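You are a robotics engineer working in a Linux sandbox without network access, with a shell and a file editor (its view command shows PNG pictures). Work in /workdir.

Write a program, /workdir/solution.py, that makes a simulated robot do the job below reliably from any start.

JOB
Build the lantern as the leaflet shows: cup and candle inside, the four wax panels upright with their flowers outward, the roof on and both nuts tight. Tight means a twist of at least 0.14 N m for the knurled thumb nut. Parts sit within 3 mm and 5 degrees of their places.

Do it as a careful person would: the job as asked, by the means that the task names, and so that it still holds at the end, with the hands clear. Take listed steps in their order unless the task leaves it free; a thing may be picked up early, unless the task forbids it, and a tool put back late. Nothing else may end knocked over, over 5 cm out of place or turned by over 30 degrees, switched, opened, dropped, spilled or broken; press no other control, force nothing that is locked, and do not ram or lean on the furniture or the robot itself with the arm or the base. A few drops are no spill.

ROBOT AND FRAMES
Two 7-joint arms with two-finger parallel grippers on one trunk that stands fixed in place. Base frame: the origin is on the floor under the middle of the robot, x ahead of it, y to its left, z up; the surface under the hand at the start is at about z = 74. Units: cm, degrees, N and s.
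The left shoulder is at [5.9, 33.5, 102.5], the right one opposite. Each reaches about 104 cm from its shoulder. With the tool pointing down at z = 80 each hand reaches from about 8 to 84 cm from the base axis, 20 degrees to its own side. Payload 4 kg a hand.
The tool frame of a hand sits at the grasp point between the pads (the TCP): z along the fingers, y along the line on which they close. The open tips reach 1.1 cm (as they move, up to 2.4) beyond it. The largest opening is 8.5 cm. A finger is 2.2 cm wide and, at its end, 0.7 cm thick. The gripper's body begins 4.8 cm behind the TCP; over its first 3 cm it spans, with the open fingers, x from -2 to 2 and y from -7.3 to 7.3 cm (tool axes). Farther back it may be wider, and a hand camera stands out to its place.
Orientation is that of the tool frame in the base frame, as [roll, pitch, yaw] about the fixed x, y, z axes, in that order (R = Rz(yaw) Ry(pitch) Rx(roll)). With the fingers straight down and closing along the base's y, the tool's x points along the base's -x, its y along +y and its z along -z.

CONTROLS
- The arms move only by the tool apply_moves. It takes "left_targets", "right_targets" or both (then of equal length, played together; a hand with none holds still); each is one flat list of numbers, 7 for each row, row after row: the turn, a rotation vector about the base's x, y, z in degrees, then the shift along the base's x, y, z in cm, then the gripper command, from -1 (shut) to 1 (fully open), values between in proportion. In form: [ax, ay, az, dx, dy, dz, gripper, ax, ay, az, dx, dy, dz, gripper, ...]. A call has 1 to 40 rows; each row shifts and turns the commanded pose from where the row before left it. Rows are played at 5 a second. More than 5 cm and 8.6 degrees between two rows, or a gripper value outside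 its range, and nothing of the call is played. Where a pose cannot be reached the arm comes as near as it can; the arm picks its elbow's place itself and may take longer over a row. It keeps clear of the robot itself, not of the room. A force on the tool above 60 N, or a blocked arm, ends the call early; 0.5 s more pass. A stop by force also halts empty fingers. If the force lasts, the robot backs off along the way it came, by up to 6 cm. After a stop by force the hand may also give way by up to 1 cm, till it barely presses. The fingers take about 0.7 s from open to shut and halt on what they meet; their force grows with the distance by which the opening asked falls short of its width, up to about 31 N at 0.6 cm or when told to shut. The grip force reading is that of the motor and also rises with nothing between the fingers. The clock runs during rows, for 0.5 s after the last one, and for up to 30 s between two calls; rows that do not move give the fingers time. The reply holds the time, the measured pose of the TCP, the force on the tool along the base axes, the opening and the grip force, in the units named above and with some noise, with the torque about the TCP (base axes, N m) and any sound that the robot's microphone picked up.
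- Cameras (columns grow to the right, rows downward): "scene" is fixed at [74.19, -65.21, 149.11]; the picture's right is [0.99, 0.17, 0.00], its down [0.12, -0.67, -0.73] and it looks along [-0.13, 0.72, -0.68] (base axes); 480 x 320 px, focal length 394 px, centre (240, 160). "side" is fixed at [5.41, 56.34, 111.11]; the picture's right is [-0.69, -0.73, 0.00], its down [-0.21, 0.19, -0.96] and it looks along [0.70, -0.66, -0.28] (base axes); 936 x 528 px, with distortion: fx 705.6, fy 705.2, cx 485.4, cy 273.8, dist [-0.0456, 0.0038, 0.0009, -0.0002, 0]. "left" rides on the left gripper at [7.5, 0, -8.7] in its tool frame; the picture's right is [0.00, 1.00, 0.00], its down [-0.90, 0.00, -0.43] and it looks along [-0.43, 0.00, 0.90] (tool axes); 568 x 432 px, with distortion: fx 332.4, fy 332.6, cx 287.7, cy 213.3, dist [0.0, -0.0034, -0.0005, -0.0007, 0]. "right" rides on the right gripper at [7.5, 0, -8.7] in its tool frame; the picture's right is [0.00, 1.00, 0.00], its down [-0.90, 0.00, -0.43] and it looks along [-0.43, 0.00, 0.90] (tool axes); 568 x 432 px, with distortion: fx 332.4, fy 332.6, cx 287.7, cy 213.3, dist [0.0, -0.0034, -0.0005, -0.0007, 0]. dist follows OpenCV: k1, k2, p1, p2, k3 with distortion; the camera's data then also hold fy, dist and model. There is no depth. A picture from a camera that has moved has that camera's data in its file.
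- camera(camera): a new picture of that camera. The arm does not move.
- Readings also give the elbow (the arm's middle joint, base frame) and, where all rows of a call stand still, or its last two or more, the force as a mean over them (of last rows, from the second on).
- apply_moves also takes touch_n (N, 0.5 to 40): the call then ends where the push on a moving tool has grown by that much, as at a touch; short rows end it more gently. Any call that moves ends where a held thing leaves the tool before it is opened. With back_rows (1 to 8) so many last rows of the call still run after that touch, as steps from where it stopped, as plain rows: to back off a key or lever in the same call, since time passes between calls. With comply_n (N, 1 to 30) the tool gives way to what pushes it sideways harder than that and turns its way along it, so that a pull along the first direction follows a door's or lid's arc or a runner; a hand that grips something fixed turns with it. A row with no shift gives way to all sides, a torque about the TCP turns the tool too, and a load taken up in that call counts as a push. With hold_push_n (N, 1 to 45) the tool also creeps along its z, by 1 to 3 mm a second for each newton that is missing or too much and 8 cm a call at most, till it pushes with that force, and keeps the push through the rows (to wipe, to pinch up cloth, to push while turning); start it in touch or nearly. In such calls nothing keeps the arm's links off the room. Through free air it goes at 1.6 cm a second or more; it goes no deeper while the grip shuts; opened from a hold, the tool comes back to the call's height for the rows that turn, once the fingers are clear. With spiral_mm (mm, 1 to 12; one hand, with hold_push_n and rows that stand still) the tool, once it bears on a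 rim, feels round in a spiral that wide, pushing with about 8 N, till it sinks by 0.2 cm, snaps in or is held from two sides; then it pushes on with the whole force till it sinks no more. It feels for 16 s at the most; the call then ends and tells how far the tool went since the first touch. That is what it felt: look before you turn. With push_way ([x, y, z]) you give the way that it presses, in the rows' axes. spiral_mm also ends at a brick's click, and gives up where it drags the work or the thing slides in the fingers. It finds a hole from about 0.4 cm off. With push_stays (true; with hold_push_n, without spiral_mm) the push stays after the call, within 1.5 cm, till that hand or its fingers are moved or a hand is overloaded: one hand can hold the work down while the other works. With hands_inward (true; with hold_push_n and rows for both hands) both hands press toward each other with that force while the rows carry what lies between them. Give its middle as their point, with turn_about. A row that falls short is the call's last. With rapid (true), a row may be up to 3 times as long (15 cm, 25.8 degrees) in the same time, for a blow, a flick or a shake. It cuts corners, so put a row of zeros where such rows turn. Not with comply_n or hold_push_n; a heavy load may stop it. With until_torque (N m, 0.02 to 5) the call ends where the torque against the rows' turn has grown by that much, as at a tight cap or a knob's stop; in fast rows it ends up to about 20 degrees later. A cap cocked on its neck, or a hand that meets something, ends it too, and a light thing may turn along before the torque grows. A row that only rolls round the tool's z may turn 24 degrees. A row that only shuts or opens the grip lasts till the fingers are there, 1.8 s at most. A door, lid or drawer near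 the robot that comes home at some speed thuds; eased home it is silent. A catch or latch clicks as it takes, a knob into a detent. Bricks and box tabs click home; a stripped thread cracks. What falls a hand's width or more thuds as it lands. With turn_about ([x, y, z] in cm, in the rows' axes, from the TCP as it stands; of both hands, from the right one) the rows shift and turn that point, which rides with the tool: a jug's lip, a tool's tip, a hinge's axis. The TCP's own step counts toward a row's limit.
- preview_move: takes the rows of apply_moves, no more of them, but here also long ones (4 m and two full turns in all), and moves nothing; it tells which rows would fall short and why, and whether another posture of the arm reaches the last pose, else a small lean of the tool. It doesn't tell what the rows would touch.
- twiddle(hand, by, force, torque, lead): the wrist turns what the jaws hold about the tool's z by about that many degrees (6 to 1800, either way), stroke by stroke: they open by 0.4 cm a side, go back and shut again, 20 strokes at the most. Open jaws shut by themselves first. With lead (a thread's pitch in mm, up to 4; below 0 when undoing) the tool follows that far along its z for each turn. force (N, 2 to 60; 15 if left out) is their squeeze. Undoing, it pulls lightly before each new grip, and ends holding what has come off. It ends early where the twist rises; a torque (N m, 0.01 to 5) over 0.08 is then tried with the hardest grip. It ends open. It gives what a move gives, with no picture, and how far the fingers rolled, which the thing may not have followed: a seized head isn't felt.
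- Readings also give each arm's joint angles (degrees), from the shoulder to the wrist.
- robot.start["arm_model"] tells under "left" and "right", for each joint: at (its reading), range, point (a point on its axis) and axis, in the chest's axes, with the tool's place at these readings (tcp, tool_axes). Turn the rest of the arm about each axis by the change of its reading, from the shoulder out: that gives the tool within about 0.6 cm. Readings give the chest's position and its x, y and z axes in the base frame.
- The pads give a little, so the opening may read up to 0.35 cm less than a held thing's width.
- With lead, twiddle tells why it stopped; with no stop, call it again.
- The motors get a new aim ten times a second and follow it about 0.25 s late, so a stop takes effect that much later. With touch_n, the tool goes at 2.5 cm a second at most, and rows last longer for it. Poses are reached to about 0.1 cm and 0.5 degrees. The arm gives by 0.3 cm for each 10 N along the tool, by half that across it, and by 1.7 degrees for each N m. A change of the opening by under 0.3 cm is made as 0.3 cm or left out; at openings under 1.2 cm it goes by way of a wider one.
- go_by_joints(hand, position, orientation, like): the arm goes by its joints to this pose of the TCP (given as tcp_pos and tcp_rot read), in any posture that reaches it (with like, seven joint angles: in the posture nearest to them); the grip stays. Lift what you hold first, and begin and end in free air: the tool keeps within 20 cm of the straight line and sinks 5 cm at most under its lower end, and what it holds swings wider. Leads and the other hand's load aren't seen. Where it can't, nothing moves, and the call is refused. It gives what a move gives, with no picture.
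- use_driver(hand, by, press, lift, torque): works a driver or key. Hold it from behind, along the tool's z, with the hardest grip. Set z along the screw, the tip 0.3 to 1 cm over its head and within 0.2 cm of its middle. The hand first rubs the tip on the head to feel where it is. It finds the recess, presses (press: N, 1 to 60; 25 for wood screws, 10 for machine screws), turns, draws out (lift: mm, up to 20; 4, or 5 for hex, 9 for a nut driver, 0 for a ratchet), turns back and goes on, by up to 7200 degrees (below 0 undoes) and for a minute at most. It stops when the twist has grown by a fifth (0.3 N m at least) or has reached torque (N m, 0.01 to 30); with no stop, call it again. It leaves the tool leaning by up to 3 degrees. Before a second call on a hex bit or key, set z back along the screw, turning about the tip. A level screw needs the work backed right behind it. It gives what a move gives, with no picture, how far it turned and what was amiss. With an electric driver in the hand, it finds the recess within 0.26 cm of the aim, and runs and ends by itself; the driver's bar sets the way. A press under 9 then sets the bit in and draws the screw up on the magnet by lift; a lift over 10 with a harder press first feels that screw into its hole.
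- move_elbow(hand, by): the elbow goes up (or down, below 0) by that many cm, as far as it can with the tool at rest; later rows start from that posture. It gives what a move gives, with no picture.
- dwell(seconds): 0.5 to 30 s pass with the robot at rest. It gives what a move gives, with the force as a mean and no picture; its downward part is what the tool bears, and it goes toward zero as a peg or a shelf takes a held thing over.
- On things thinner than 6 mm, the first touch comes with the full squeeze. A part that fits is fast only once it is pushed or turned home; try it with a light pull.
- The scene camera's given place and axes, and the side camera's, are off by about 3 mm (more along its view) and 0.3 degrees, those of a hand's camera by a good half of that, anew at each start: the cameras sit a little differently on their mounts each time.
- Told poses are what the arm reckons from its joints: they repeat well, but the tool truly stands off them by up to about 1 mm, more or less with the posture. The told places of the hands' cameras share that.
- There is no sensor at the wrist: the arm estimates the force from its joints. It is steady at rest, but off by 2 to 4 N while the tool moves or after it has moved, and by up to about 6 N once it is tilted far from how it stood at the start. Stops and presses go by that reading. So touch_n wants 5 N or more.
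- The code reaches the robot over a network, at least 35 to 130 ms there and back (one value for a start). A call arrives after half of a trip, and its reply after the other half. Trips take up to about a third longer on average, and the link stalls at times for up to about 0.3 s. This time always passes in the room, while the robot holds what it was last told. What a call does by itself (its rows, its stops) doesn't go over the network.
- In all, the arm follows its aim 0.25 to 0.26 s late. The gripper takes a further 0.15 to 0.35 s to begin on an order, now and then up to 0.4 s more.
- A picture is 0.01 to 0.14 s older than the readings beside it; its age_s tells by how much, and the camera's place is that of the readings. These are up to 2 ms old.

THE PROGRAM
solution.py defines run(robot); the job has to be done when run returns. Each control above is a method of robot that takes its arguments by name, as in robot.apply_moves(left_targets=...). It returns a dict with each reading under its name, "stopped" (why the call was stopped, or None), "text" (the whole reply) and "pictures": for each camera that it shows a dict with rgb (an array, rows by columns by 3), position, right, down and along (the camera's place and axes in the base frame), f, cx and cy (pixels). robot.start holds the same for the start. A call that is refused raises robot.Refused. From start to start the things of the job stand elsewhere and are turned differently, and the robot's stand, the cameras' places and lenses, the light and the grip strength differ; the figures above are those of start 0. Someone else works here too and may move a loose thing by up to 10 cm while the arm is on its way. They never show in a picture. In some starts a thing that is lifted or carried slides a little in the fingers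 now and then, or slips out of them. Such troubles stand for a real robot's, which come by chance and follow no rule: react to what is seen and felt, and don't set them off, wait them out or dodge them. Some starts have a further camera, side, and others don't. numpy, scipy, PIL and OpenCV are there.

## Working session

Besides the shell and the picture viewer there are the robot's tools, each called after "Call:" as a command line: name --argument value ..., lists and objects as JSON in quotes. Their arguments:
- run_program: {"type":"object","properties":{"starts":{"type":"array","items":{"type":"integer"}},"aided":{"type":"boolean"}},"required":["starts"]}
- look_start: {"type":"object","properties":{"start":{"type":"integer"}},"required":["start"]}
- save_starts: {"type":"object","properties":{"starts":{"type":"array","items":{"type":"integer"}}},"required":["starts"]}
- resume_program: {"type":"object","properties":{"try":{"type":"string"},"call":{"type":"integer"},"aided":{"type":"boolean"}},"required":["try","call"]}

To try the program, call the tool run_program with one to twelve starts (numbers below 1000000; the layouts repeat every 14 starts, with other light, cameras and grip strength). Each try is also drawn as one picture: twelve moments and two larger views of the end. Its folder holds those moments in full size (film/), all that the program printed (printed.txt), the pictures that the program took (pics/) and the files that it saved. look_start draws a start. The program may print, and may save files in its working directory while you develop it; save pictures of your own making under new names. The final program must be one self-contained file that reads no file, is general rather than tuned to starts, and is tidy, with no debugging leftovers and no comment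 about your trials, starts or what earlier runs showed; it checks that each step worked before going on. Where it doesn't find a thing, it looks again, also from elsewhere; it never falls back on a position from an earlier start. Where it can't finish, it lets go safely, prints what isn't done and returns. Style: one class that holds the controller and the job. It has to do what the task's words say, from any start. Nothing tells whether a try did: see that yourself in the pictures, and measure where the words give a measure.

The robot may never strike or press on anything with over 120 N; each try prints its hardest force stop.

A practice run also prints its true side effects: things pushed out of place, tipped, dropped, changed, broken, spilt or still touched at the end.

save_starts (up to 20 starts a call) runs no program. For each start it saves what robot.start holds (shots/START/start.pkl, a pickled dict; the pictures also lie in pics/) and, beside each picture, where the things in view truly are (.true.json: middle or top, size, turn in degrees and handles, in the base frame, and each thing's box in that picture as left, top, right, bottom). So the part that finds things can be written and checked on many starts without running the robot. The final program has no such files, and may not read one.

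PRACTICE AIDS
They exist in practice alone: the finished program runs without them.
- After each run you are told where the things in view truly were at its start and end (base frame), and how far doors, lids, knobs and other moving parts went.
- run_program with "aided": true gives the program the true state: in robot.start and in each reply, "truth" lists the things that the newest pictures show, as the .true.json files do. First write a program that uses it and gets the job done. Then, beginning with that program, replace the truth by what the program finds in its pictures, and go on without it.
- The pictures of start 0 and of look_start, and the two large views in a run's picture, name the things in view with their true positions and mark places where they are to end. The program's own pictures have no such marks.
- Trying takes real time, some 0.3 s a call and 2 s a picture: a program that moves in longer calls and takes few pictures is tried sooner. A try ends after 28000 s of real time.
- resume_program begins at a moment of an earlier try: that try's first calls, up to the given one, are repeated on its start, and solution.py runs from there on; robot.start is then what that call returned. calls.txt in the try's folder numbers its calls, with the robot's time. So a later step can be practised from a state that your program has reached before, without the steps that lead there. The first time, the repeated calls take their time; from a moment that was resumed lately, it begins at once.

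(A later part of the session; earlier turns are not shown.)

```bash
cd /workdir && cat src/a_vision.py
```

```text
"""Builds the wax panel lantern: cup, candle, four panels, roof and two thumb nuts.

Things are found by matching simple solid models to the pictures of the hand cameras.
Lengths are in cm, angles in degrees and forces in N; a pose is a 4 x 4 matrix.
"""
from itertools import product
from operator import attrgetter, itemgetter
from types import SimpleNamespace as Record

import cv2
import numpy as np
from numpy.linalg import inv, norm
from scipy.ndimage import binary_opening, gaussian_filter1d, label
from scipy.spatial import ConvexHull
from scipy.spatial.transform import Rotation

# ---------------------------------------------------------------- poses

UP = np.array([0.0, 0.0, 1.0])


def pose(place=(0, 0, 0), turn=(0, 0, 0)):
    """The pose with this origin and this rotation vector."""
    T = np.eye(4)
    T[:3, :3] = Rotation.from_rotvec(turn, degrees=True).as_matrix()
    T[:3, 3] = place
    return T


def put(T, points):
    return np.asarray(points, float) @ T[:3, :3].T + T[:3, 3]


def turn_of(T):
    return Rotation.from_matrix(T[:3, :3]).as_rotvec(degrees=True)


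def bearing(vector):
    return np.degrees(np.arctan2(vector[1], vector[0]))


def toward(angle):
    return np.array([np.cos(np.radians(angle)), np.sin(np.radians(angle)), 0.0])


def wrap(angle):
    return (angle + 180) % 360 - 180


def tilt_of(T):
    """The angle between a pose's z axis and the vertical."""
    return np.degrees(np.arccos(np.clip(T[2, 2], -1, 1)))


def downward(place, heading, lean=0.0):
    """A tool pose with the fingers down, the camera toward heading and the tips leaning that way."""
    return pose(place, heading * UP) @ pose(turn=(180, 0, 0)) @ pose(turn=(0, lean, 0))


# ---------------------------------------------------------------- solid models

TABLE, DARK, BRASS, RED, WAX, WOOD, UNKNOWN = range(7)
COLOURS = np.array([[115, 145, 168], [48, 49, 51], [150, 120, 35], [185, 55, 80],
                    [190, 185, 165], [130, 98, 62], [0, 0, 0]], np.float32)


def circle(radius, x=0.0, y=0.0, count=32):
    angles = np.arange(count) * 2 * np.pi / count
    return np.c_[x + radius * np.cos(angles), y + radius * np.sin(angles)]


def box(x0, x1, y0, y1):
    return np.array([[x0, y0], [x1, y0], [x1, y1], [x0, y1]], float)


def rounded(half_x, half_y, radius):
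    angles = np.radians(np.add.outer([0, 90, 180, 270], [0, 22.5, 45, 67.5, 90])).ravel()
    centres = np.repeat([[1, 1], [-1, 1], [-1, -1], [1, -1]], 5, 0) * [half_x - radius, half_y - radius]
    return centres + radius * np.c_[np.cos(angles), np.sin(angles)]


def at_height(points, z):
    return np.c_[points, np.full(len(points), z)]


def solid(foot, z0, z1, stuff, top=None):
    """A convex prism or frustum, as its face planes and its edges (two ends, two face normals)."""
    low, high = at_height(foot, z0), at_height(foot if top is None else top, z1)
    next_low, next_high = np.roll(low, -1, 0), np.roll(high, -1, 0)
    side = np.cross(next_low - low, high - low)
    side /= norm(side, axis=1)[:, None]
    side *= np.sign(np.sum(side * (low + high - (low + high).mean(0)), 1))[:, None]
    up = np.tile(UP, (len(low), 1))
    planes = np.r_[np.c_[side, np.sum(side * low, 1)], [[0, 0, -1, -z0], [0, 0, 1, z1]]]
    edges = np.concatenate([np.stack([low, next_low, side, -up], 1), np.stack([high, next_high, side, up], 1),
                            np.stack([low, high, side, np.roll(side, 1, 0)], 1)])
    return Record(planes=planes, edges=edges, first=np.array([0]), stuff=np.array([stuff]))


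def joined(*shapes):
    starts = np.cumsum([0] + [len(shape.planes) for shape in shapes])
    return Record(planes=np.concatenate([shape.planes for shape in shapes]),
                  edges=np.concatenate([shape.edges for shape in shapes]),
                  first=np.concatenate([shape.first + start for shape, start in zip(shapes, starts)]),
                  stuff=np.concatenate([shape.stuff for shape in shapes]))


def moved(shape, T):
    normals = shape.planes[:, :3] @ T[:3, :3].T
    edges = shape.edges @ T[:3, :3].T
    edges[:, :2] += T[:3, 3]
    return Record(planes=np.c_[normals, shape.planes[:, 3] + normals @ T[:3, 3]], edges=edges,
                  first=shape.first, stuff=shape.stuff)


def distance(shape, points):
    """A lower bound of each point's distance from the shape."""
    beyond = points @ shape.planes[:, :3].T - shape.planes[:, 3]
    return np.maximum.reduceat(beyond, shape.first, axis=-1).min(-1)


def cast(shape, eye, points):
    """Where the rays from the eye first meet the shape (1 is at the points), and what stuff they meet."""
    slope = (points - eye) @ shape.planes[:, :3].T
    slope[np.abs(slope) < 1e-9] = 1e-9
    way = (shape.planes[:, 3] - shape.planes[:, :3] @ eye) / slope
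    enter = np.maximum.reduceat(np.where(slope < 0, way, -np.inf), shape.first, 1)
    leave = np.minimum.reduceat(np.where(slope > 0, way, np.inf), shape.first, 1)
    enter[(enter > leave) | (enter < 0)] = np.inf
    first = enter.min(1)
    return first, np.where(np.isinf(first), TABLE, shape.stuff[enter.argmin(1)])


# ---------------------------------------------------------------- the kit

TABLE_Z = 74.0
BASE_TOP, POST_TOP, STUD_TOP = 1.4, 8.7, 10.0
RECESS_FLOOR, CUP_FLOOR, ROOF_PLATE = 0.9, 0.2, 0.3
GROOVE, POST = 4.4, 4.6      # from the frame's middle to a groove, and to the middle of a post
PANEL_HALF, PANEL_HEIGHT = 3.95, 7.2
SLOT_FLOOR, BLOCK_TOP = 0.6, 2.0
NUT_LEAD_IN = 0.4            # how far a nut sinks over its stud before the thread begins
SLOTS = (-7.2, -2.4, 2.4, 7.2)
CORNERS = np.array([[1, 1], [-1, 1], [-1, -1], [1, -1]])
STUDS = POST * CORNERS[::2]
STUD = joined(solid(circle(0.3, count=16), POST_TOP, STUD_TOP - 0.18, BRASS),
              solid(circle(0.3, count=16), STUD_TOP - 0.18, STUD_TOP, BRASS, circle(0.18, count=16)))


def frame_shape():
    sections = (box(4.0, 5.2, 4.0, 5.2), box(3.6, 4.01, 4.85, 5.2), box(4.85, 5.2, 3.6, 4.01), box(3.6, 4.1, 3.6, 4.1))
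    return joined(solid(rounded(5.7, 5.7, 0.4), 0.12, BASE_TOP, DARK),
                  *[solid(section * corner, BASE_TOP, POST_TOP, DARK) for corner in CORNERS for section in sections],
                  *[moved(STUD, pose((x, y, 0))) for x, y in STUDS])


def square_ring(half_x, half_y, count=4):
    corners = CORNERS * [half_x, half_y]
    return np.concatenate([a + (b - a) * k / count for a, b in zip(corners, np.roll(corners, 1, 0))
                           for k in range(count)]).reshape(-1, 2)


def row(x0, x1, y, count):
    return np.c_[np.linspace(x0, x1, count), np.full(count, y)]


# Each kind has a shape, its height, the turn after which it looks the same (0 if round), its radius on the
# table, and probes: points at one height that show a certain colour from every side.
KINDS = {
    'leaflet': Record(
        shape=solid(box(-21, 21, 0, 19.5), 0, 26.5, UNKNOWN, box(-21, 21, 18.5, 19.5)),
        height=26.5, period=360, radius=21.0,
        probes=[('pale', 0.6, row(-20, 20, 0.7, 15)), ('solid', 6.0, row(-20, 20, 5.5, 9)),
                ('solid', 0.0, row(-19, 19, 9.0, 9)), ('free', 0.0, row(-20, 20, -1.2, 15)),
                ('free', 0.0, np.array([[-22.5, 1.0], [22.5, 1.0], [-22.5, 4.0], [22.5, 4.0]]))]),
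    'frame': Record(
        shape=frame_shape(), height=STUD_TOP, period=180, radius=8.0,
        probes=[('dark', 0.8, np.r_[square_ring(5.0, 5.0), circle(2.0, count=4)]),
                ('dark', 5.0, POST * CORNERS), ('dark', 7.8, POST * CORNERS), ('warm', 9.3, STUDS),
                ('free', 0.0, square_ring(7.0, 7.0))]),
    'block': Record(
        shape=joined(*[solid(box(-4.8, 4.8, y0, y1), 0, BLOCK_TOP, WOOD) for y0, y1 in
                       ((-9.2, -7.5), (-6.9, -2.7), (-2.1, 2.1), (2.7, 6.9), (7.5, 9.2))],
                     solid(box(-4.7, 4.7, -9.0, 9.0), 0, BLOCK_TOP - 0.02, DARK)),
        height=BLOCK_TOP, period=180, radius=10.4,
        probes=[('timber', 1.8, square_ring(4.3, 8.7, 6)),
                ('warm', 1.8, np.concatenate([row(-3, 3, y, 3) for y in (-8.5, -4.8, 0, 4.8, 8.5)])),
                ('free', 0.0, square_ring(5.9, 10.3, 6))]),
    'roof': Record(
        shape=joined(solid(rounded(5.8, 5.8, 0.5), 0, ROOF_PLATE, DARK),
                     solid(circle(3.6), ROOF_PLATE, 1.8, DARK, circle(1.69)), solid(circle(1.69), 1.8, 4.3, DARK),
                     solid(circle(1.75), 4.3, 4.6, BRASS), solid(circle(1.45), 4.3, 4.601, DARK)),
        height=4.6, period=90, radius=8.0,
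        probes=[('dark', 0.2, square_ring(5.1, 5.1)), ('warm', 4.5, circle(1.6, count=12)),
                ('dark', 4.5, circle(0.5, count=4)), ('free', 0.0, square_ring(6.8, 6.8))]),
    'cup': Record(
        shape=solid(circle(2.2), 0, 2.2, BRASS), height=2.2, period=0, radius=2.2,
        probes=[('gold', 1.0, circle(0.9, count=6)), ('warm', 1.8, circle(1.8, count=10)),
                ('free', 0.0, circle(3.4, count=12))]),
    'candle': Record(
        shape=solid(circle(1.8), 0, 4.2, RED), height=5.4, period=0, radius=1.8,
        probes=[('red', 1.0, circle(1.2, count=8)), ('red', 4.0, circle(1.3, count=8)),
                ('free', 0.0, circle(3.2, count=12))]),
    'nut': Record(
        shape=joined(solid(circle(0.68), 0, 0.55, BRASS), solid(circle(1.03), 0.55, 1.55, BRASS),
                     solid(circle(1.03), 1.55, 1.7, BRASS, circle(0.9))),
        height=1.7, period=0, radius=1.05,
        probes=[('gold', 1.2, circle(0.3, count=3)), ('warm', 1.2, circle(0.7, count=6)),
                ('free', 0.0, circle(2.0, count=10)), ('free', 1.2, circle(1.7, count=10))]),
    'panel': Record(
        shape=moved(solid(rounded(PANEL_HALF, 3.6, 0.08), -0.25, 0.25, WAX), pose((0, 0, 3.6), (90, 0, 0))),
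        height=PANEL_HEIGHT, period=180, radius=4.0,
        probes=[('pale', 7.0, row(-3.5, 3.5, 0, 8))]),
}


def seats(place, quarters):
    return [pose(turn=90 * quarter * UP) @ pose(place) for quarter in quarters]


# How each part is held: its width between the pads, the heights of the finger tips and of the top of the hold
# above its foot, and where. How it is fitted: its seats in the frame, the turns about the vertical that a seat
# allows, and the level in the frame at which it first meets its guide. A panel's flowers face its -y.
PARTS = {
    'frame': Record(width=1.6, tips=5.7, top=POST_TOP, holds=4.4 * CORNERS, headings=range(0, 360, 90)),
    'cup': Record(width=4.4, tips=0.8, top=2.2, holds=[(0, 0)], headings=range(0, 360, 15),
                  seats=seats((0, 0, RECESS_FLOOR), [0]), turns=(0, 90, 180, 270), entry=BASE_TOP),
    'candle': Record(width=3.6, tips=2.4, top=4.2, holds=[(0, 0)], headings=range(0, 360, 15),
                     seats=seats((0, 0, RECESS_FLOOR + CUP_FLOOR), [0]), turns=(0, 90, 180, 270),
                     entry=RECESS_FLOOR + 2.2),
    'panel': Record(width=0.5, tips=4.6, top=PANEL_HEIGHT, holds=[(0, 0)], headings=(0, 180),
                    seats=seats((0, -GROOVE, BASE_TOP), range(4)), turns=(0,), entry=POST_TOP),
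    'roof': Record(width=3.4, tips=2.3, top=4.6, holds=[(0, 0)], headings=range(0, 360, 15),
                   seats=seats((0, 0, POST_TOP), [0]), turns=(0, 180), entry=STUD_TOP),
    'nut': Record(width=2.08, tips=0.5, top=1.6, holds=[(0, 0)], headings=range(0, 360, 15),
                  seats=seats((POST, POST, STUD_TOP - NUT_LEAD_IN), [0, 2]), turns=(0, 90, 180, 270), entry=STUD_TOP),
}

# ---------------------------------------------------------------- the hand

CAMERA = pose((7.5, 0, -8.7)) @ pose(turn=(0, -25.48, 0)) @ pose(turn=(0, 0, 90))
FULL_OPENING = 8.5
PAD_LENGTH, PAD_HALF_WIDTH, PAD_THICKNESS = 3.75, 1.1, 0.7


def tip_reach(opening):
    """How far the finger tips reach beyond the TCP; they advance as the linkage shuts."""
    return np.sqrt(32.66 - (opening / 2 - 0.5) ** 2) - 3.3


def pads_shape(opening):
    face = rounded(PAD_HALF_WIDTH, PAD_LENGTH / 2, 0.35)
    pad = solid(face, -PAD_THICKNESS / 2, PAD_THICKNESS / 2, DARK)
    y, z = (opening + PAD_THICKNESS) / 2, tip_reach(opening) - PAD_LENGTH / 2
    return joined(*[moved(pad, pose((0, side * y, z), (90, 0, 0))) for side in (-1, 1)])


def links_shape(opening):
    """A generous cover of the finger links behind the pads."""
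    y, tip = opening / 2, tip_reach(opening)
    solids = []
    for side in ([1, -1], [1, 1]):
        solids += [solid(box(-0.9, 0.9, y + 0.6, y + 2.2) * side, tip - 3.5, tip - 0.1, UNKNOWN,
                         box(-0.9, 0.9, y + 0.6, y + 1.5) * side),
                   solid(box(-1.5, 1.5, y - 0.05, y + 2.4) * side, tip - 6.5, tip - 3.4, UNKNOWN),
                   solid(box(-2.0, 2.0, min(y + 0.3, 1.0), 7.5) * side, -8.0, tip - 4.4, UNKNOWN,
                         box(-2.0, 2.0, y + 0.3, y + 3.4) * side)]
    return joined(*solids)


def hand_balls(opening):
    """Balls (x, y, z, radius in the tool frame) that cover the gripper, its camera and the wrist."""
    y, tip = opening / 2, tip_reach(opening)
    balls = [(x, y + 0.4, tip - back, 0.5) for x in (-0.65, 0.65) for back in (0.5, 1.5, 2.5, 3.5)]
    balls += [(0, y + 0.8, tip - back, 0.8) for back in (1.5, 2.8)]
    balls += [(0, y + 1.3, tip - 4.7, 1.5), (0, min(y + 2.4, 5.6), tip - 6.3, 2.0), (0, 2.2, -6.6, 2.1),
              (0, 4.9, -8.3, 2.0), (5.5, 2.5, -17.5, 2.6)]
    balls += [(x, -y, z, radius) for x, y, z, radius in balls]
    balls += [(0, 0, -z, 4.6) for z in (11, 14.5, 18, 22, 26, 30)] + [(7.9, 0, -9.8, 2.2), (5, 0, -11.5, 1.8)]
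    return np.array(balls)


# ---------------------------------------------------------------- pictures

def ramp(value, low, high):
    return np.clip((value - low) / (high - low), 0, 1)


def tones(rgb):
    """Lightness, yellowness and redness, in which the stuffs differ whatever the shade."""
    log = np.log(np.maximum(rgb, 0) + 12)
    red, green, blue = np.moveaxis(log, -1, 0)
    return np.stack([log.mean(-1), np.minimum(red + green - 2 * blue, 1.0), np.minimum(2 * (red - green), 1.0)], -1)


TONES = tones(COLOURS)


def balanced(rgb):
    """The picture scaled so that the table, its bluest wide area, has the usual colour."""
    rgb = rgb.astype(np.float32)
    pixels = cv2.blur(rgb, (5, 5))[::4, ::4].reshape(-1, 3)
    pixels = pixels[pixels[:, 2] > 0.6 * np.percentile(pixels[:, 2], 80)]
    blueness = (pixels[:, 2] - pixels[:, 0]) / (pixels[:, 2] + pixels[:, 0] + 1)
    table = np.median(pixels[blueness >= np.percentile(blueness, 65)], 0)
    return rgb * (COLOURS[TABLE] / np.maximum(table, 1))


def colour_maps(rgb):
    """For each colour name, how well each pixel fits it, from 0 to 1."""
    red, green, blue = np.moveaxis(cv2.GaussianBlur(rgb, (0, 0), 0.6), -1, 0)
    light = (red + green + blue) / COLOURS[TABLE].sum()
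    warmth = (red - blue) / (red + blue + 20)
    yellow = (green - blue) / (green + blue + 20)
    free = ramp(light, 0.4, 0.52) * ramp(-warmth, 0.05, 0.1)
    warm = ramp(yellow, 0.06, 0.16)
    pale = ramp(light, 0.6, 0.8) * ramp(warmth, -0.08, -0.03) * ramp(-warmth, -0.24, -0.17)
    return {'free': free, 'solid': 1 - free, 'warm': warm, 'pale': pale, 'gold': ramp(yellow, 0.24, 0.38),
            'timber': np.maximum(warm, pale), 'blue': ramp(-warmth, 0.12, 0.165),
            'dark': ramp(-light, -0.7, -0.52) * ramp(-warmth, -0.2, -0.1) * (1 - free),
            'red': ramp((red - green) / (red + green + 20), 0.15, 0.3) * ramp(-yellow, -0.08, 0.0)}


def make_view(picture, tool, mount, opening):
    """A hand camera's picture with its pose; mount corrects the camera's nominal place on the tool."""
    rgb = balanced(picture['rgb'])
    return Record(rgb=rgb, tones=tones(rgb), maps=None, T=tool @ CAMERA @ mount, tool=tool, opening=opening,
                  focal=np.array([picture['f'], picture.get('fy', picture['f'])]),
                  centre=np.array([picture['cx'], picture['cy']]) - 0.5, lens=picture.get('dist', np.zeros(5)))


def hand_in(view):
    return moved(joined(pads_shape(view.opening), links_shape(view.opening)), view.tool)


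def project(view, points):
    local = (points - view.T[:3, 3]) @ view.T[:3, :3]
    depth = np.maximum(local[..., 2], 1e-3)
    x, y = np.clip(local[..., 0] / depth, -3, 3), np.clip(local[..., 1] / depth, -3, 3)
    k1, k2, p1, p2 = view.lens[:4]
    r2 = np.minimum(x * x + y * y, 2)
    scale = 1 + k1 * r2 + k2 * r2 * r2
    return np.stack([x * scale + 2 * p1 * x * y + p2 * (r2 + 2 * x * x),
                     y * scale + 2 * p2 * x * y + p1 * (r2 + 2 * y * y)], -1) * view.focal + view.centre


def sample(image, pixels):
    """The image's values at a two-dimensional array of pixel places; zero outside."""
    return cv2.remap(image, pixels.astype(np.float32), None, cv2.INTER_LINEAR)


def maps_of(view):
    """The view's colour maps, blanked where the hand hides the table; 'seen' marks the rest."""
    if view.maps is None:
        height, width = view.rgb.shape[:2]
        columns, rows = np.meshgrid(np.arange(2, width, 4), np.arange(2, height, 4))
        rays = np.c_[(np.c_[columns.ravel(), rows.ravel()] - view.centre) / view.focal, np.ones(rows.size)]
        clear = np.isinf(cast(hand_in(view), view.T[:3, 3], put(view.T, rays))[0]).reshape(rows.shape)
        seen = cv2.erode(cv2.resize(clear.astype(np.float32), (width, height)), np.ones((9, 9), np.uint8))
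        view.maps = {name: fits * seen for name, fits in colour_maps(view.rgb).items()}
        view.maps['seen'] = seen
    return view.maps


def floor_grid(centre, span, step):
    """A square grid of points on the table."""
    axis = np.arange(-round(span / step), round(span / step) + 1) * step
    return np.stack(np.meshgrid(centre[0] + axis, centre[1] + axis, [TABLE_Z], indexing='ij'), -1)[:, :, 0]


def evidence(views, colour, points):
    """How well points fit a colour: free space needs one view that sees the table, a solid needs them all."""
    pixels = [project(view, points) for view in views]
    fits = np.array([sample(maps_of(view)[colour], at) for view, at in zip(views, pixels)])
    seen = np.sum([sample(maps_of(view)['seen'], at) for view, at in zip(views, pixels)], 0)
    unseen = np.maximum(1 - seen, 0)
    return (fits.max(0) if colour == 'free' else fits.sum(0) / np.maximum(seen, 1)) + 0.35 * unseen


def likeness(views, kind, T):
    """How well a thing's own colours show where it would be in this pose, from 0 to 1."""
    return min(evidence(views, colour, put(T, at_height(points, z))[None]).mean()
               for colour, z, points in KINDS[kind].probes if colour != 'free')


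def table_outline(views):
    """The lines (x, y, offset) that bound the largest stretch of blue table in the views."""
    grid = floor_grid((66, 0), 46, 0.5)
    blue = cv2.blur(evidence(views, 'blue', grid), (3, 3)) > 0.55
    labels, _ = label(binary_opening(blue, np.ones((5, 5))))
    return ConvexHull(grid[labels == 1 + np.bincount(labels.ravel())[1:].argmax()][:, :2]).equations


def search(views, kind, centre, span, step=0.4):
    """The likeliest standing places of a kind of thing around a centre, as (score, pose), the best first."""
    probes, period = KINDS[kind].probes, KINDS[kind].period
    border = int(max(norm(points, axis=1).max() for _, _, points in probes) / step) + 2
    grid = floor_grid(centre, span + border * step, step)
    layers = [evidence(views, colour, grid + z * UP).astype(np.float32) for colour, z, _ in probes]
    size = len(grid) - 2 * border
    best, best_yaw = np.zeros((size, size)), np.zeros((size, size))
    for yaw in np.arange(0, period or 1, 3 if kind == 'leaflet' else 5):
        score = 1.0
        for layer, (_, _, points) in zip(layers, probes):
            cells = np.round(points @ pose(turn=yaw * UP)[:2, :2].T / step).astype(int) + border
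            score = score * (0.02 + sum(layer[i:i + size, j:j + size] for i, j in cells) / len(cells))
        best_yaw[score > best] = yaw
        best = np.maximum(best, score)
    best = cv2.GaussianBlur(best, (0, 0), 0.7) ** (1 / len(probes))
    places = grid[border:-border, border:-border]
    found = []
    for _ in range(5):
        cell = np.unravel_index(best.argmax(), best.shape)
        found.append((best[cell], pose(places[cell], best_yaw[cell] * UP)))
        best[norm(places - places[cell], axis=2) < max(2.0, 0.6 * KINDS[kind].radius)] = 0
    return found


def outline(view, shape, around):
    """Visible points on the shape's edges where two stuffs meet in the picture."""
    eye = view.T[:3, 3]
    start, end, normal_a, normal_b = shape.edges.transpose(1, 0, 2)
    front_a, front_b = np.sum((eye - start) * normal_a, 1) > 0, np.sum((eye - start) * normal_b, 1) > 0
    shown = (front_a != front_b) | (front_a & (np.sum(normal_a * normal_b, 1) < 0.7))
    start, end = start[shown], end[shown]
    lengths = norm(project(view, start) - project(view, end), axis=1)
    counts = np.clip(np.round(lengths / 3), lengths > 0.5, 100).astype(int)
    edge = np.repeat(np.arange(len(counts)), counts)
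    share = (np.arange(len(edge)) - np.repeat(np.cumsum(counts) - counts, counts) + 0.5) / counts[edge]
    points = start[edge] + (end - start)[edge] * share[:, None]
    across = np.cross((end - start)[edge], points - eye)
    across *= (norm(points - eye, axis=1) / norm(across, axis=1) / view.focal[0])[:, None]
    scene = joined(shape, *around)
    pixels = project(view, points)
    keep = np.all((pixels > 5) & (pixels < np.array(view.rgb.shape[1::-1]) - 6), 1)
    keep[keep] = cast(scene, eye, points[keep])[0] > 0.998
    points, across, pixels = points[keep], across[keep], pixels[keep]
    far_a, a, b, far_b = [cast(scene, eye, points + k * across)[1] for k in (-2.5, -0.05, 0.05, 2.5)]
    keep = (a == far_a) & (b == far_b) & (a != b) & (a != UNKNOWN) & (b != UNKNOWN)
    keep &= norm(TONES[a] - TONES[b], axis=1) > 0.6
    normals = project(view, points + across) - pixels
    normals /= norm(normals, axis=1)[:, None]
    return Record(points=points[keep], pixels=pixels[keep], normals=normals[keep],
                  contrast=(TONES[b] - TONES[a])[keep])


def find_edges(view, line, reach):
    """For each outline point the nearest fitting edge in the picture, and whether there is one."""
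    if not len(line.points):
        return line.pixels, np.zeros(0, bool)
    pitch = 0.25
    offsets = np.arange(-reach - 3, reach + 3.01, pitch)
    pixels = line.pixels[:, None] + offsets[:, None] * line.normals[:, None]
    index = np.arange(len(pixels))

    def slope(profiles, direction):
        along = np.einsum('ijk,ik->ij', profiles, direction) / (np.sum(direction ** 2, 1)[:, None] + 1e-6)
        return gaussian_filter1d(along, 0.7 / pitch, axis=1, order=1, mode='nearest') / pitch

    rough = slope(sample(view.tones, pixels), line.contrast)
    peaks = (rough >= np.roll(rough, 1, 1)) & (rough >= np.roll(rough, -1, 1)) & (np.abs(offsets) <= reach)
    strength = rough * peaks * (1 - 0.4 * (offsets / reach) ** 2)
    peak = np.clip(strength.argmax(1), 8, len(offsets) - 9)
    colours = sample(view.rgb, pixels)
    fine = slope(colours, colours[index, peak + 7] - colours[index, peak - 7])
    top = np.where(np.abs(offsets - offsets[peak, None]) <= 1, fine, -np.inf).argmax(1)
    before, at, after = fine[index, top - 1], fine[index, top], fine[index, top + 1]
    shift = offsets[top] + pitch * np.clip(0.5 * (before - after) / np.minimum(before - 2 * at + after, -1e-9), -1, 1)
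    return line.pixels + shift[:, None] * line.normals, strength.max(1) > 0.06


def align(trace, slack, reaches):
    """Finds the small motions (shift, turn) that lay outlines on the edges in their pictures.

    trace(*motions) lists (view, outline, locate), where locate(*other_motions) gives the outline's pixels.
    slack holds, for each motion, the expected sizes of its six components. Returns the motions as poses,
    the share of the outline that lies on edges, and the number of outline points.
    """
    def motions(x):
        return [pose(part[:3], part[3:]) for part in x.reshape(-1, 6)]

    slack = np.maximum(np.ravel(slack), 1e-4)
    x, units, support, count = np.zeros(len(slack)), np.eye(len(slack)), 0.0, 0
    for reach in reaches:
        marks = [(line, locate, *find_edges(view, line, reach)) for view, line, locate in trace(*motions(x))]
        count = sum(len(line.points) for line, *_ in marks)
        if count < 8:
            return motions(x), 0.0, count

        def misses(x):
            tried = motions(x)
            return np.concatenate([np.sum((locate(*tried) - edges) * line.normals, 1)[found]
                                   for line, locate, edges, found in marks])

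        miss = misses(x)
        change = np.stack([(misses(x + 1e-3 * unit) - miss) / 1e-3 for unit in units], 1) * slack
        for _ in range(4):
            weighted = change.T / (1 + (miss / (0.25 * reach)) ** 2) / max(0.25 * reach, 0.8) ** 2
            x = x - slack * np.linalg.solve(weighted @ change + units, weighted @ miss + x / slack)
            miss = misses(x)
        support = np.sum(np.exp(-miss ** 2 / 2)) / count
    return motions(x), support, count


def fit(views, shape, T, slack, around=(), pivot=None, reaches=(12, 6, 3, 2)):
    """Refines a shape's pose. slack is in the axes of pivot (the pose itself if left out)."""
    pivot = T if pivot is None else pivot
    local = inv(pivot) @ T

    def trace(motion):
        for view in views:
            line = outline(view, moved(shape, pivot @ motion @ local), [hand_in(view), *around])
            points = put(inv(pivot @ motion), line.points)
            yield view, line, lambda other, v=view, p=points: project(v, put(pivot @ other, p))

    (motion,), support, count = align(trace, [slack], reaches)
    return Record(T=pivot @ motion @ local, support=support, count=count)


def best_fit(views, shape, starts, slack, around, pivot=None):
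    return max((fit(views, shape, T, slack, around, pivot) for T in starts), key=attrgetter('support'))


def fit_mount(views, shape, T, slack, around=()):
    """How a camera truly sits on its hand, from views of a shape whose own pose has this slack."""
    def trace(mount, motion):
        for view in views:
            seen = Record(**{**vars(view), 'T': view.T @ mount})
            line = outline(seen, moved(shape, T @ motion), [hand_in(view), *around])
            points = put(inv(T @ motion), line.points)
            yield view, line, lambda a, b, v=view, p=points: project(v, put(v.T @ inv(a) @ inv(v.T) @ T @ b, p))

    (mount, motion), support, _ = align(trace, [(0.2, 0.2, 0.3, 0.25, 0.25, 0.25), slack], (14, 8, 4, 2, 2))
    return Record(mount=mount, T=T @ motion, support=support)


def panel_slide(view, T):
    """How far a held panel is below this pose. Seen edge-on, it ends at the first sharp step beyond the pads."""
    drops = np.arange(1.8, -0.6, -0.02)
    far = -PANEL_HALF * np.sign(T[:3, 0] @ (view.T[:3, 3] - T[:3, 3]))
    corners = put(inv(view.tool) @ T, [(far, 0, PANEL_HEIGHT - drop) for drop in drops]) * [1, 0, 1]
    strip = put(view.tool, corners + np.linspace(-0.12, 0.12, 7)[:, None, None] * [0, 1, 0])
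    profile = tones(sample(view.rgb, project(view, strip)).mean(0)) * [1, 2, 1]
    sharp, broad = [norm(gaussian_filter1d(profile, width, 0, 1, mode='nearest'), axis=1) for width in (2.5, 8)]
    steps = sharp - broad
    first = np.argmax(steps > 0.45 * steps.max())
    return drops[first + steps[first:first + 12].argmax()]


def flower_share(views, T, side, around):
    """How much of a panel's face (side is -1 or 1 along its y) is coloured, and how many pixels show it."""
    xs, zs = np.meshgrid(np.linspace(-2.8, 2.8, 15), np.linspace(3.6, 6.2, 8))
    points = put(T, np.c_[xs.ravel(), np.full(xs.size, 0.26 * side), zs.ravel()])
    coloured = area = 0.0
    for view in views:
        eye = view.T[:3, 3]
        rays = eye - points
        facing = side * rays @ T[:3, 1] / norm(rays, axis=1)
        pixels = project(view, points)[None]
        shown = (facing > 0.2) & (sample(maps_of(view)['seen'], pixels)[0] > 0.9)
        shown &= cast(joined(*around), eye, points)[0] > 0.99
        weight = shown * 0.15 * facing * (view.focal[0] / norm(rays, axis=1)) ** 2
        red, green, blue = np.log(sample(view.rgb, pixels)[0] + 12).T
        coloured += weight @ ((red - green > 0.2) | (blue - green > 0.15))
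        area += weight.sum()
    return coloured / max(area, 1), area


def spot_contrast(view, points, inner, outer):
    """For each point of a level face, how much the colour within inner differs from the ring at outer."""
    def colours(radius):
        ring = points[:, None] + at_height(circle(radius, count=8), 0)
        return sample(view.rgb, project(view, ring))

    seen = sample(maps_of(view)['seen'], project(view, points)[None])[0] > 0.9
    return seen * norm(colours(inner).mean(1) - np.median(colours(outer), 1), axis=1)
```

```bash
cd /workdir && sed -n 1,360p src/b_job.py
```

```text
# ---------------------------------------------------------------- the controller and the job

HANDS = ('left', 'right')
WRIST = 30.95           # from the TCP back to the wrist's centre
ARM_REACH = 72.0        # from the shoulder to the wrist's centre, short of a straight arm
FRAME_REACH = 63.3      # from the shoulder to a frame at all of whose seats the hand can work
HIGH = 106.0            # a height of the TCP at which the hand passes over everything
FINGER_PLAY = 0.8       # between a pad and a part as the hand comes down
TOUCH = 7.0             # the rise in force that counts as a touch
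NUT_PITCH = 1.0         # mm
SNUG, TIGHT = 0.15, 0.22    # N m; the job asks for 0.14
NUDGES = ((0, 0), (0, 0), (0.12, 0), (-0.12, 0), (0, 0.12), (0, -0.12))     # of the aim, try after try
SETBACKS = 12           # after so many the job is given up
PANELS = ('panel 1', 'panel 2', 'panel 3', 'panel 4')
NUTS = ('nut 1', 'nut 2')
STEPS = (('cup',), ('candle',), PANELS, ('roof',), NUTS)

# Where the hands look from, in rounds: the distance and bearing from the shoulder, and the lean.
LOOKOUTS = ({'left': ((50, -23, 12), (70, -18, 25)), 'right': ((52, 22, 12), (76, 15, 25))},
            {'left': ((48, -48, 5), (56, -4, 15), (76, -32, 32)), 'right': ((46, 45, 5), (62, -3, 20), (74, 30, 32))})

# By what carries a thing: how far it may stray from where it is thought to be, and the poses to try first.
STRAYS = {None: Record(slack=(0.7, 0.7, 0, 0, 0, 3), starts=[pose()]),
          'block': Record(slack=(0.5, 0.2, 0, 1.5, 0, 1), starts=[pose(turn=(lean, 0, 0)) for lean in (0, -4, 4)]),
          'frame': Record(slack=(0.2, 0.2, 0.3, 1.5, 1.5, 1), starts=[pose(z * UP) for z in (0, 0.6, 1.2)])}


class Trouble(Exception):
    """A step did not go as it should."""


def kind_of(name):
    return name.split()[0]


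def raised(T, height):
    return pose(height * UP) @ T


def drawn_back(tool, way):
    return tool @ pose((0, 0, -way))


def cheapest(ways):
    return min(ways, key=itemgetter(0))


class LanternBuilder:
    def __init__(self, robot):
        self.robot = robot
        self.readings = dict(robot.start)
        chest = np.array(robot.start['chest position'])
        self.shoulder = {hand: chest + robot.start['arm_model'][hand]['point'][1] for hand in HANDS}
        self.finger_order = {hand: 1.0 for hand in HANDS}
        self.mount = {}         # hand: the correction of its camera's told pose
        self.calibrated = []    # the hands whose correction was refined over the frame
        self.things = {}        # name: what carries it (None, a hand or a thing) and its pose on that
        self.origin = {}        # kind: the same for the place outside the frame from which one was last taken
        self.table = None       # the lines that bound the table
        self.done = []

    # ------------------------------------------------------------ the arms

    def order(self, control, **arguments):
        """Calls a control, keeps its readings and tells why it stopped, if it did."""
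        reply = getattr(self.robot, control)(**arguments)
        self.readings.update(reply)
        return reply['stopped']

    def tool(self, hand):
        T = pose(self.readings[hand + '_tcp_pos'])
        T[:3, :3] = Rotation.from_euler('xyz', self.readings[hand + '_tcp_rot'], degrees=True).as_matrix()
        return T

    def opening(self, hand):
        return self.readings[hand + '_gripper_width']

    def azimuth(self, hand, T):
        return bearing(T[:3, 3] - self.shoulder[hand])

    def spin(self, hand, T):
        """About how far the last joint is turned in a pose."""
        return wrap(bearing(T[:3, 0]) - self.azimuth(hand, T))

    def to_wrist(self, hand, T):
        return T[:3, 3] - WRIST * T[:3, 2] - self.shoulder[hand]

    def reaches(self, hand, *poses):
        return all(25 < norm(self.to_wrist(hand, T)) <= ARM_REACH for T in poses)

    def within_reach(self, hand, T):
        """The pose, drawn in toward the shoulder if it lies too far out."""
        wrist = self.to_wrist(hand, T)
        excess = norm(wrist[:2]) - np.sqrt((ARM_REACH + 0.4) ** 2 - wrist[2] ** 2)
        return pose(-max(excess, 0) * toward(bearing(wrist))) @ T

    def rows(self, hand, start, goal, pace, swing=0.0):
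        """Rows from one pose to another, pace cm long at most; swing is their turn about the vertical."""
        shift = goal[:3, 3] - start[:3, 3]
        rest = turn_of(pose(turn=-swing * UP) @ goal @ inv(start))
        count = int(np.ceil(max(norm(shift) / pace, (abs(swing) + norm(rest)) / min(8.0, 8.0 * pace), 1)))
        turns = [pose(turn=k / count * swing * UP) @ pose(turn=k / count * rest) for k in range(count + 1)]
        return [[*turn_of(after @ inv(before)), *(shift / count), self.finger_order[hand]]
                for before, after in zip(turns, turns[1:])]

    def still(self, hand):
        return [[0.0] * 6 + [self.finger_order[hand]]]

    def play(self, hand, rows, **options):
        """Plays rows and tells whether a touch that was asked for ended them."""
        for first in range(0, len(rows), 40):
            targets = [float(number) for row in rows[first:first + 40] for number in row]
            stopped = self.order('apply_moves', **{hand + '_targets': targets}, **options)
            name = self.load(hand)
            if name and self.opening(hand) < PARTS[kind_of(name)].width - 0.35:
                del self.things[name]
                raise Trouble(f'the {name} slipped out of the fingers')
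            if stopped and 'touch_n' in options:
                return True
            if stopped:
                raise Trouble(stopped)
        return False

    def move(self, hand, goal, pace=2.0, **options):
        return self.play(hand, self.rows(hand, self.tool(hand), goal, pace), **options)

    def feel(self, hand, way, force=TOUCH):
        """Goes along a way of (pose, pace) until something resists; tells whether it did."""
        starts = [self.tool(hand)] + [T for T, _ in way]
        rows = [row for start, (goal, pace) in zip(starts, way) for row in self.rows(hand, start, goal, pace)]
        return self.play(hand, rows, touch_n=force)

    def set_fingers(self, hand, opening):
        order = min(2 * opening / FULL_OPENING - 1, 1.0)
        if order != self.finger_order[hand]:
            self.finger_order[hand] = order
            self.play(hand, self.still(hand))

    def travel(self, hand, goal, level=None):
        """Goes up to a level, over to the goal and down, turning the way that the last joint allows."""
        start = self.tool(hand)
        level = self.free_level(hand) if level is None else level
        up, over = [self.within_reach(hand, raised(T, max(level - T[2, 3], 0))) for T in (start, goal)]
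        joint = self.readings[hand + '_joint angles'][6] * (1 if hand == 'right' else -1)
        spin = joint + wrap(self.spin(hand, up) - joint)
        swing = self.spin(hand, over) - spin + wrap(self.azimuth(hand, over) - self.azimuth(hand, up))
        self.play(hand, self.rows(hand, start, up, 2.5) + self.rows(hand, up, over, 3.5, swing)
                  + self.rows(hand, over, self.within_reach(hand, goal), 2.5) + self.still(hand))

    def approach(self, hand, goal, point=(0, 0, 0)):
        """Comes to a pose along the fingers, in steps that take out the arm's error at a point of the tool.

        Tells whether it got there without touching anything.
        """
        way = 0.8
        touched = self.feel(hand, [(drawn_back(goal, way), 0.5)], TOUCH + 1)
        for step in (0.4, 0.4, 0.0, 0.0):
            error = put(drawn_back(goal, way), point) - put(self.tool(hand), point)
            if touched or (step == 0 and norm(error[:2]) < 0.07):
                break
            row = [0, 0, 0, *(0.6 * error + step * goal[:3, 2]), self.finger_order[hand]]
            touched = self.play(hand, [row], touch_n=TOUCH + 1)
            way -= step
        return not touched

    def park(self, hand):
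        """Puts a hand aside with its elbow up, where it is out of the other hand's way."""
        home = downward((*(self.shoulder[hand][:2] + (41, 0)), HIGH - 2), 0)
        if norm(self.tool(hand)[:3, 3] - home[:3, 3]) > 1:
            self.travel(hand, home, HIGH - 2)
        if abs(self.readings[hand + '_joint angles'][2]) > 10:
            self.order('go_by_joints', hand=hand, position=home[:3, 3].tolist(), orientation=[180.0, 0.0, 0.0],
                       like=[0.0, 15.0, 0.0, 90.0, 0.0, 75.0, 0.0])

    def park_both(self):
        for hand in sorted(HANDS, key=lambda hand: abs(self.tool(hand)[1, 3])):
            self.park(hand)

    def take_over(self, hand):
        """Makes room for a hand to work."""
        self.park(HANDS[1 - HANDS.index(hand)])

    # ------------------------------------------------------------ what is known of the things

    def where(self, name):
        if name is None:
            return np.eye(4)
        if name in HANDS:
            return self.tool(name)
        if name not in self.things:
            raise Trouble(f'the {name} was not found')
        return self.where(self.things[name].carrier) @ self.things[name].local

    def record(self, name, T, carrier=None):
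        self.things[name] = Record(carrier=carrier, local=inv(self.where(carrier)) @ T)

    def carried_by(self, carrier):
        return [name for name, thing in self.things.items() if thing.carrier == carrier]

    def load(self, hand):
        return next(iter(self.carried_by(hand)), None)

    def shapes(self, *but):
        return [moved(KINDS[kind_of(name)].shape, self.where(name)) for name in self.things if name not in but]

    def next_parts(self):
        """The parts of the first step that is not finished."""
        return next(filter(None, ([name for name in step if name not in self.done] for step in STEPS)), [])

    def on_stud(self, name):
        thing = self.things[name]
        return name in NUTS and thing.carrier == 'frame' and norm(STUDS - thing.local[:2, 3], axis=1).min() < 0.4

    def top_of(self, name):
        return self.where(name)[2, 3] + KINDS[kind_of(name)].height

    def free_level(self, hand):
        """The height of the TCP at which the hand and its load pass over the things on the table."""
        load = self.load(hand)
        below = self.tool(hand)[2, 3] - self.where(load)[2, 3] if load else 2.5
        tops = [self.top_of(name) for name in self.things if name not in (load, 'leaflet')]
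        return max(TABLE_Z + STUD_TOP, *tops) + 2.0 + below

    def clearance(self, tool, opening, obstacles):
        balls = hand_balls(opening)
        return np.min(distance(obstacles, put(tool, balls[:, :3])) - balls[:, 3])

    # ------------------------------------------------------------ looking

    def look(self, hand):
        picture = self.robot.camera(camera=hand)['pictures'][hand]
        return make_view(picture, self.tool(hand), self.mount.get(hand, np.eye(4)), self.opening(hand))

    def calibrate_roughly(self, views):
        """Finds how a hand's camera sits on its mount from where the pads show, and corrects the views."""
        match = max((fit_mount([view], pads_shape(view.opening), view.tool, np.zeros(6)) for view in views),
                    key=attrgetter('support'))
        mount = match.mount if match.support > 0.5 else pose()
        for view in views:
            view.T = view.T @ mount
        return mount

    def calibrate(self, hand):
        """Refines how a hand's camera sits on its mount, by looking at the frame from three sides."""
        frame, views = self.where('frame'), []
        self.take_over(hand)
        for spin in (-120, 0, 120):
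            self.travel(hand, downward((*frame[:2, 3], TABLE_Z + 17), self.azimuth(hand, frame) + spin))
            self.set_fingers(hand, FULL_OPENING)
            views.append(self.look(hand))
        match = fit_mount(views, KINDS['frame'].shape, frame, STRAYS[None].slack, self.shapes('frame'))
        if match.support < 0.55:
            raise Trouble('the frame is no longer where it was')
        self.mount[hand] = self.mount[hand] @ match.mount
        self.calibrated.append(hand)
        self.record('frame', match.T)

    def sight(self, views, name, least=0.45):
        """Refines a thing's pose and tells whether it shows about where it is thought to be."""
        kind, carrier = KINDS[kind_of(name)], self.things[name].carrier
        slack = np.array(STRAYS[carrier].slack) * [1, 1, 1, 1, 1, kind.period > 0]
        starts = [self.where(name) @ start for start in STRAYS[carrier].starts]
        match = best_fit(views, kind.shape, starts, slack, self.shapes(name))
        if match.support >= least:
            self.record(name, match.T, carrier)
        return match.support >= least

    def find_on_table(self, views, name):
        """Searches the whole table for a thing that stands on it and tells whether it is there."""
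        kind, known = kind_of(name), dict(self.things)
        others = self.shapes(name, *self.carried_by(name))
        for score, T in search(views, kind, (66, 0), 46):
            taken = others and distance(joined(*others), put(T, [[0, 0, 1.0]]))[0] < 0.7
            if score > (0.92 if kind == 'leaflet' else 0.73) and not taken:
                flipped = name in known and known[name].local[:3, 0] @ T[:3, 0] < 0
                self.record(name, T @ pose(turn=180 * flipped * UP))
                if kind == 'leaflet' or self.sight(views, name, 0.3):
                    return True
        self.things = known
        return False

    def find_in_frame(self, views, name):
        """Looks for a part at its free seats in the frame."""
        for seat in self.free_seats(name, turns=[0]):
            self.record(name, self.where('frame') @ seat, 'frame')
            if self.sight(views, name) and likeness(views, kind_of(name), self.where(name)) > 0.55:
                return
            del self.things[name]

    def find_panels(self, views, names):
        """Finds the panels that stand in the block."""
        names = iter(names)
        for y in SLOTS:
            poses = [self.where('block') @ pose((0, y, SLOT_FLOOR)) @ lean for lean in STRAYS['block'].starts]
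            shares = np.round([likeness(views, 'panel', T) for T in poses], 1)
            if shares.max() > 0.6 and (name := next(names, None)):
                self.record(name, poses[shares.argmax()], 'block')

    def face_panel(self, views, name):
        """Turns what is known of a panel to agree with the side that has the flowers; tells whether that shows."""
        T = self.where(name)
        (front, front_area), (back, back_area) = [flower_share(views, T, side, self.shapes(name)) for side in (-1, 1)]
        if max(front_area, back_area) < 100:
            return False
        if (front < 0.08) if front_area > back_area else (back > 0.08):
            self.record(name, T @ pose(turn=180 * UP), self.things[name].carrier)
        return True

    def take_stock(self, views):
        """Finds the things anew in these views, except the parts that are fitted; tells which are missing."""
        self.things = {name: self.things[name] for name in ('frame', *self.done) if self.done}
        if not self.find_on_table(views, 'frame'):
            return ['frame']
        names = [name for name in ('leaflet', 'block', 'roof', 'cup', 'candle', *NUTS) if name not in self.done]
        for name in names:
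            self.find_on_table(views, name)
        panels = [name for name in PANELS if name not in self.done]
        if 'block' in self.things:
            self.find_panels(views, panels)
        for name in self.next_parts():
            if name not in self.things and kind_of(name) in self.origin:
                self.find_in_frame(views, name)
        for name in panels:
            if name in self.things and not self.face_panel(views, name):
                del self.things[name]
        return [name for name in names + panels if name not in self.things]

    def survey(self):
        """Looks over the table from above, from more places if something is not found."""
        views = []
        self.park_both()
        for lookouts in LOOKOUTS:
            for hand, places in lookouts.items():
                self.take_over(hand)
                self.set_fingers(hand, FULL_OPENING)
                for reach, angle, lean in places:
                    place = self.shoulder[hand] + reach * toward(angle)
                    self.travel(hand, downward((*place[:2], HIGH), angle, lean), HIGH)
                    views.append(self.look(hand))
                if hand not in self.mount:
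                    self.mount[hand] = self.calibrate_roughly(views[-len(places):])
            missing = self.take_stock(views)
            if not missing:
                break
        if 'frame' in missing:
            raise Trouble('the frame was not found')
        self.table = table_outline(views)

    def check_load(self, view, hand):
        """Measures how the load sits between the pads, in which it may have slid down or twisted."""
        name, pads = self.load(hand), self.tool(hand) @ pose((0, 0, 1.2))
        kind, T, around = kind_of(name), self.where(name), self.shapes(name)
        shape, turn = KINDS[kind].shape, {'panel': 0.2, 'roof': 3.0}.get(kind, 0.0)
        slack = (0.05, 0.05, 0, 0.2, 1.5, turn) if kind == 'panel' else (0.2, 0.1, 0, 0.3, 1, turn)
        if kind == 'panel':
            T = fit([view], shape, T, slack, around, pads).T
            slide = panel_slide(view, T)
        else:
```

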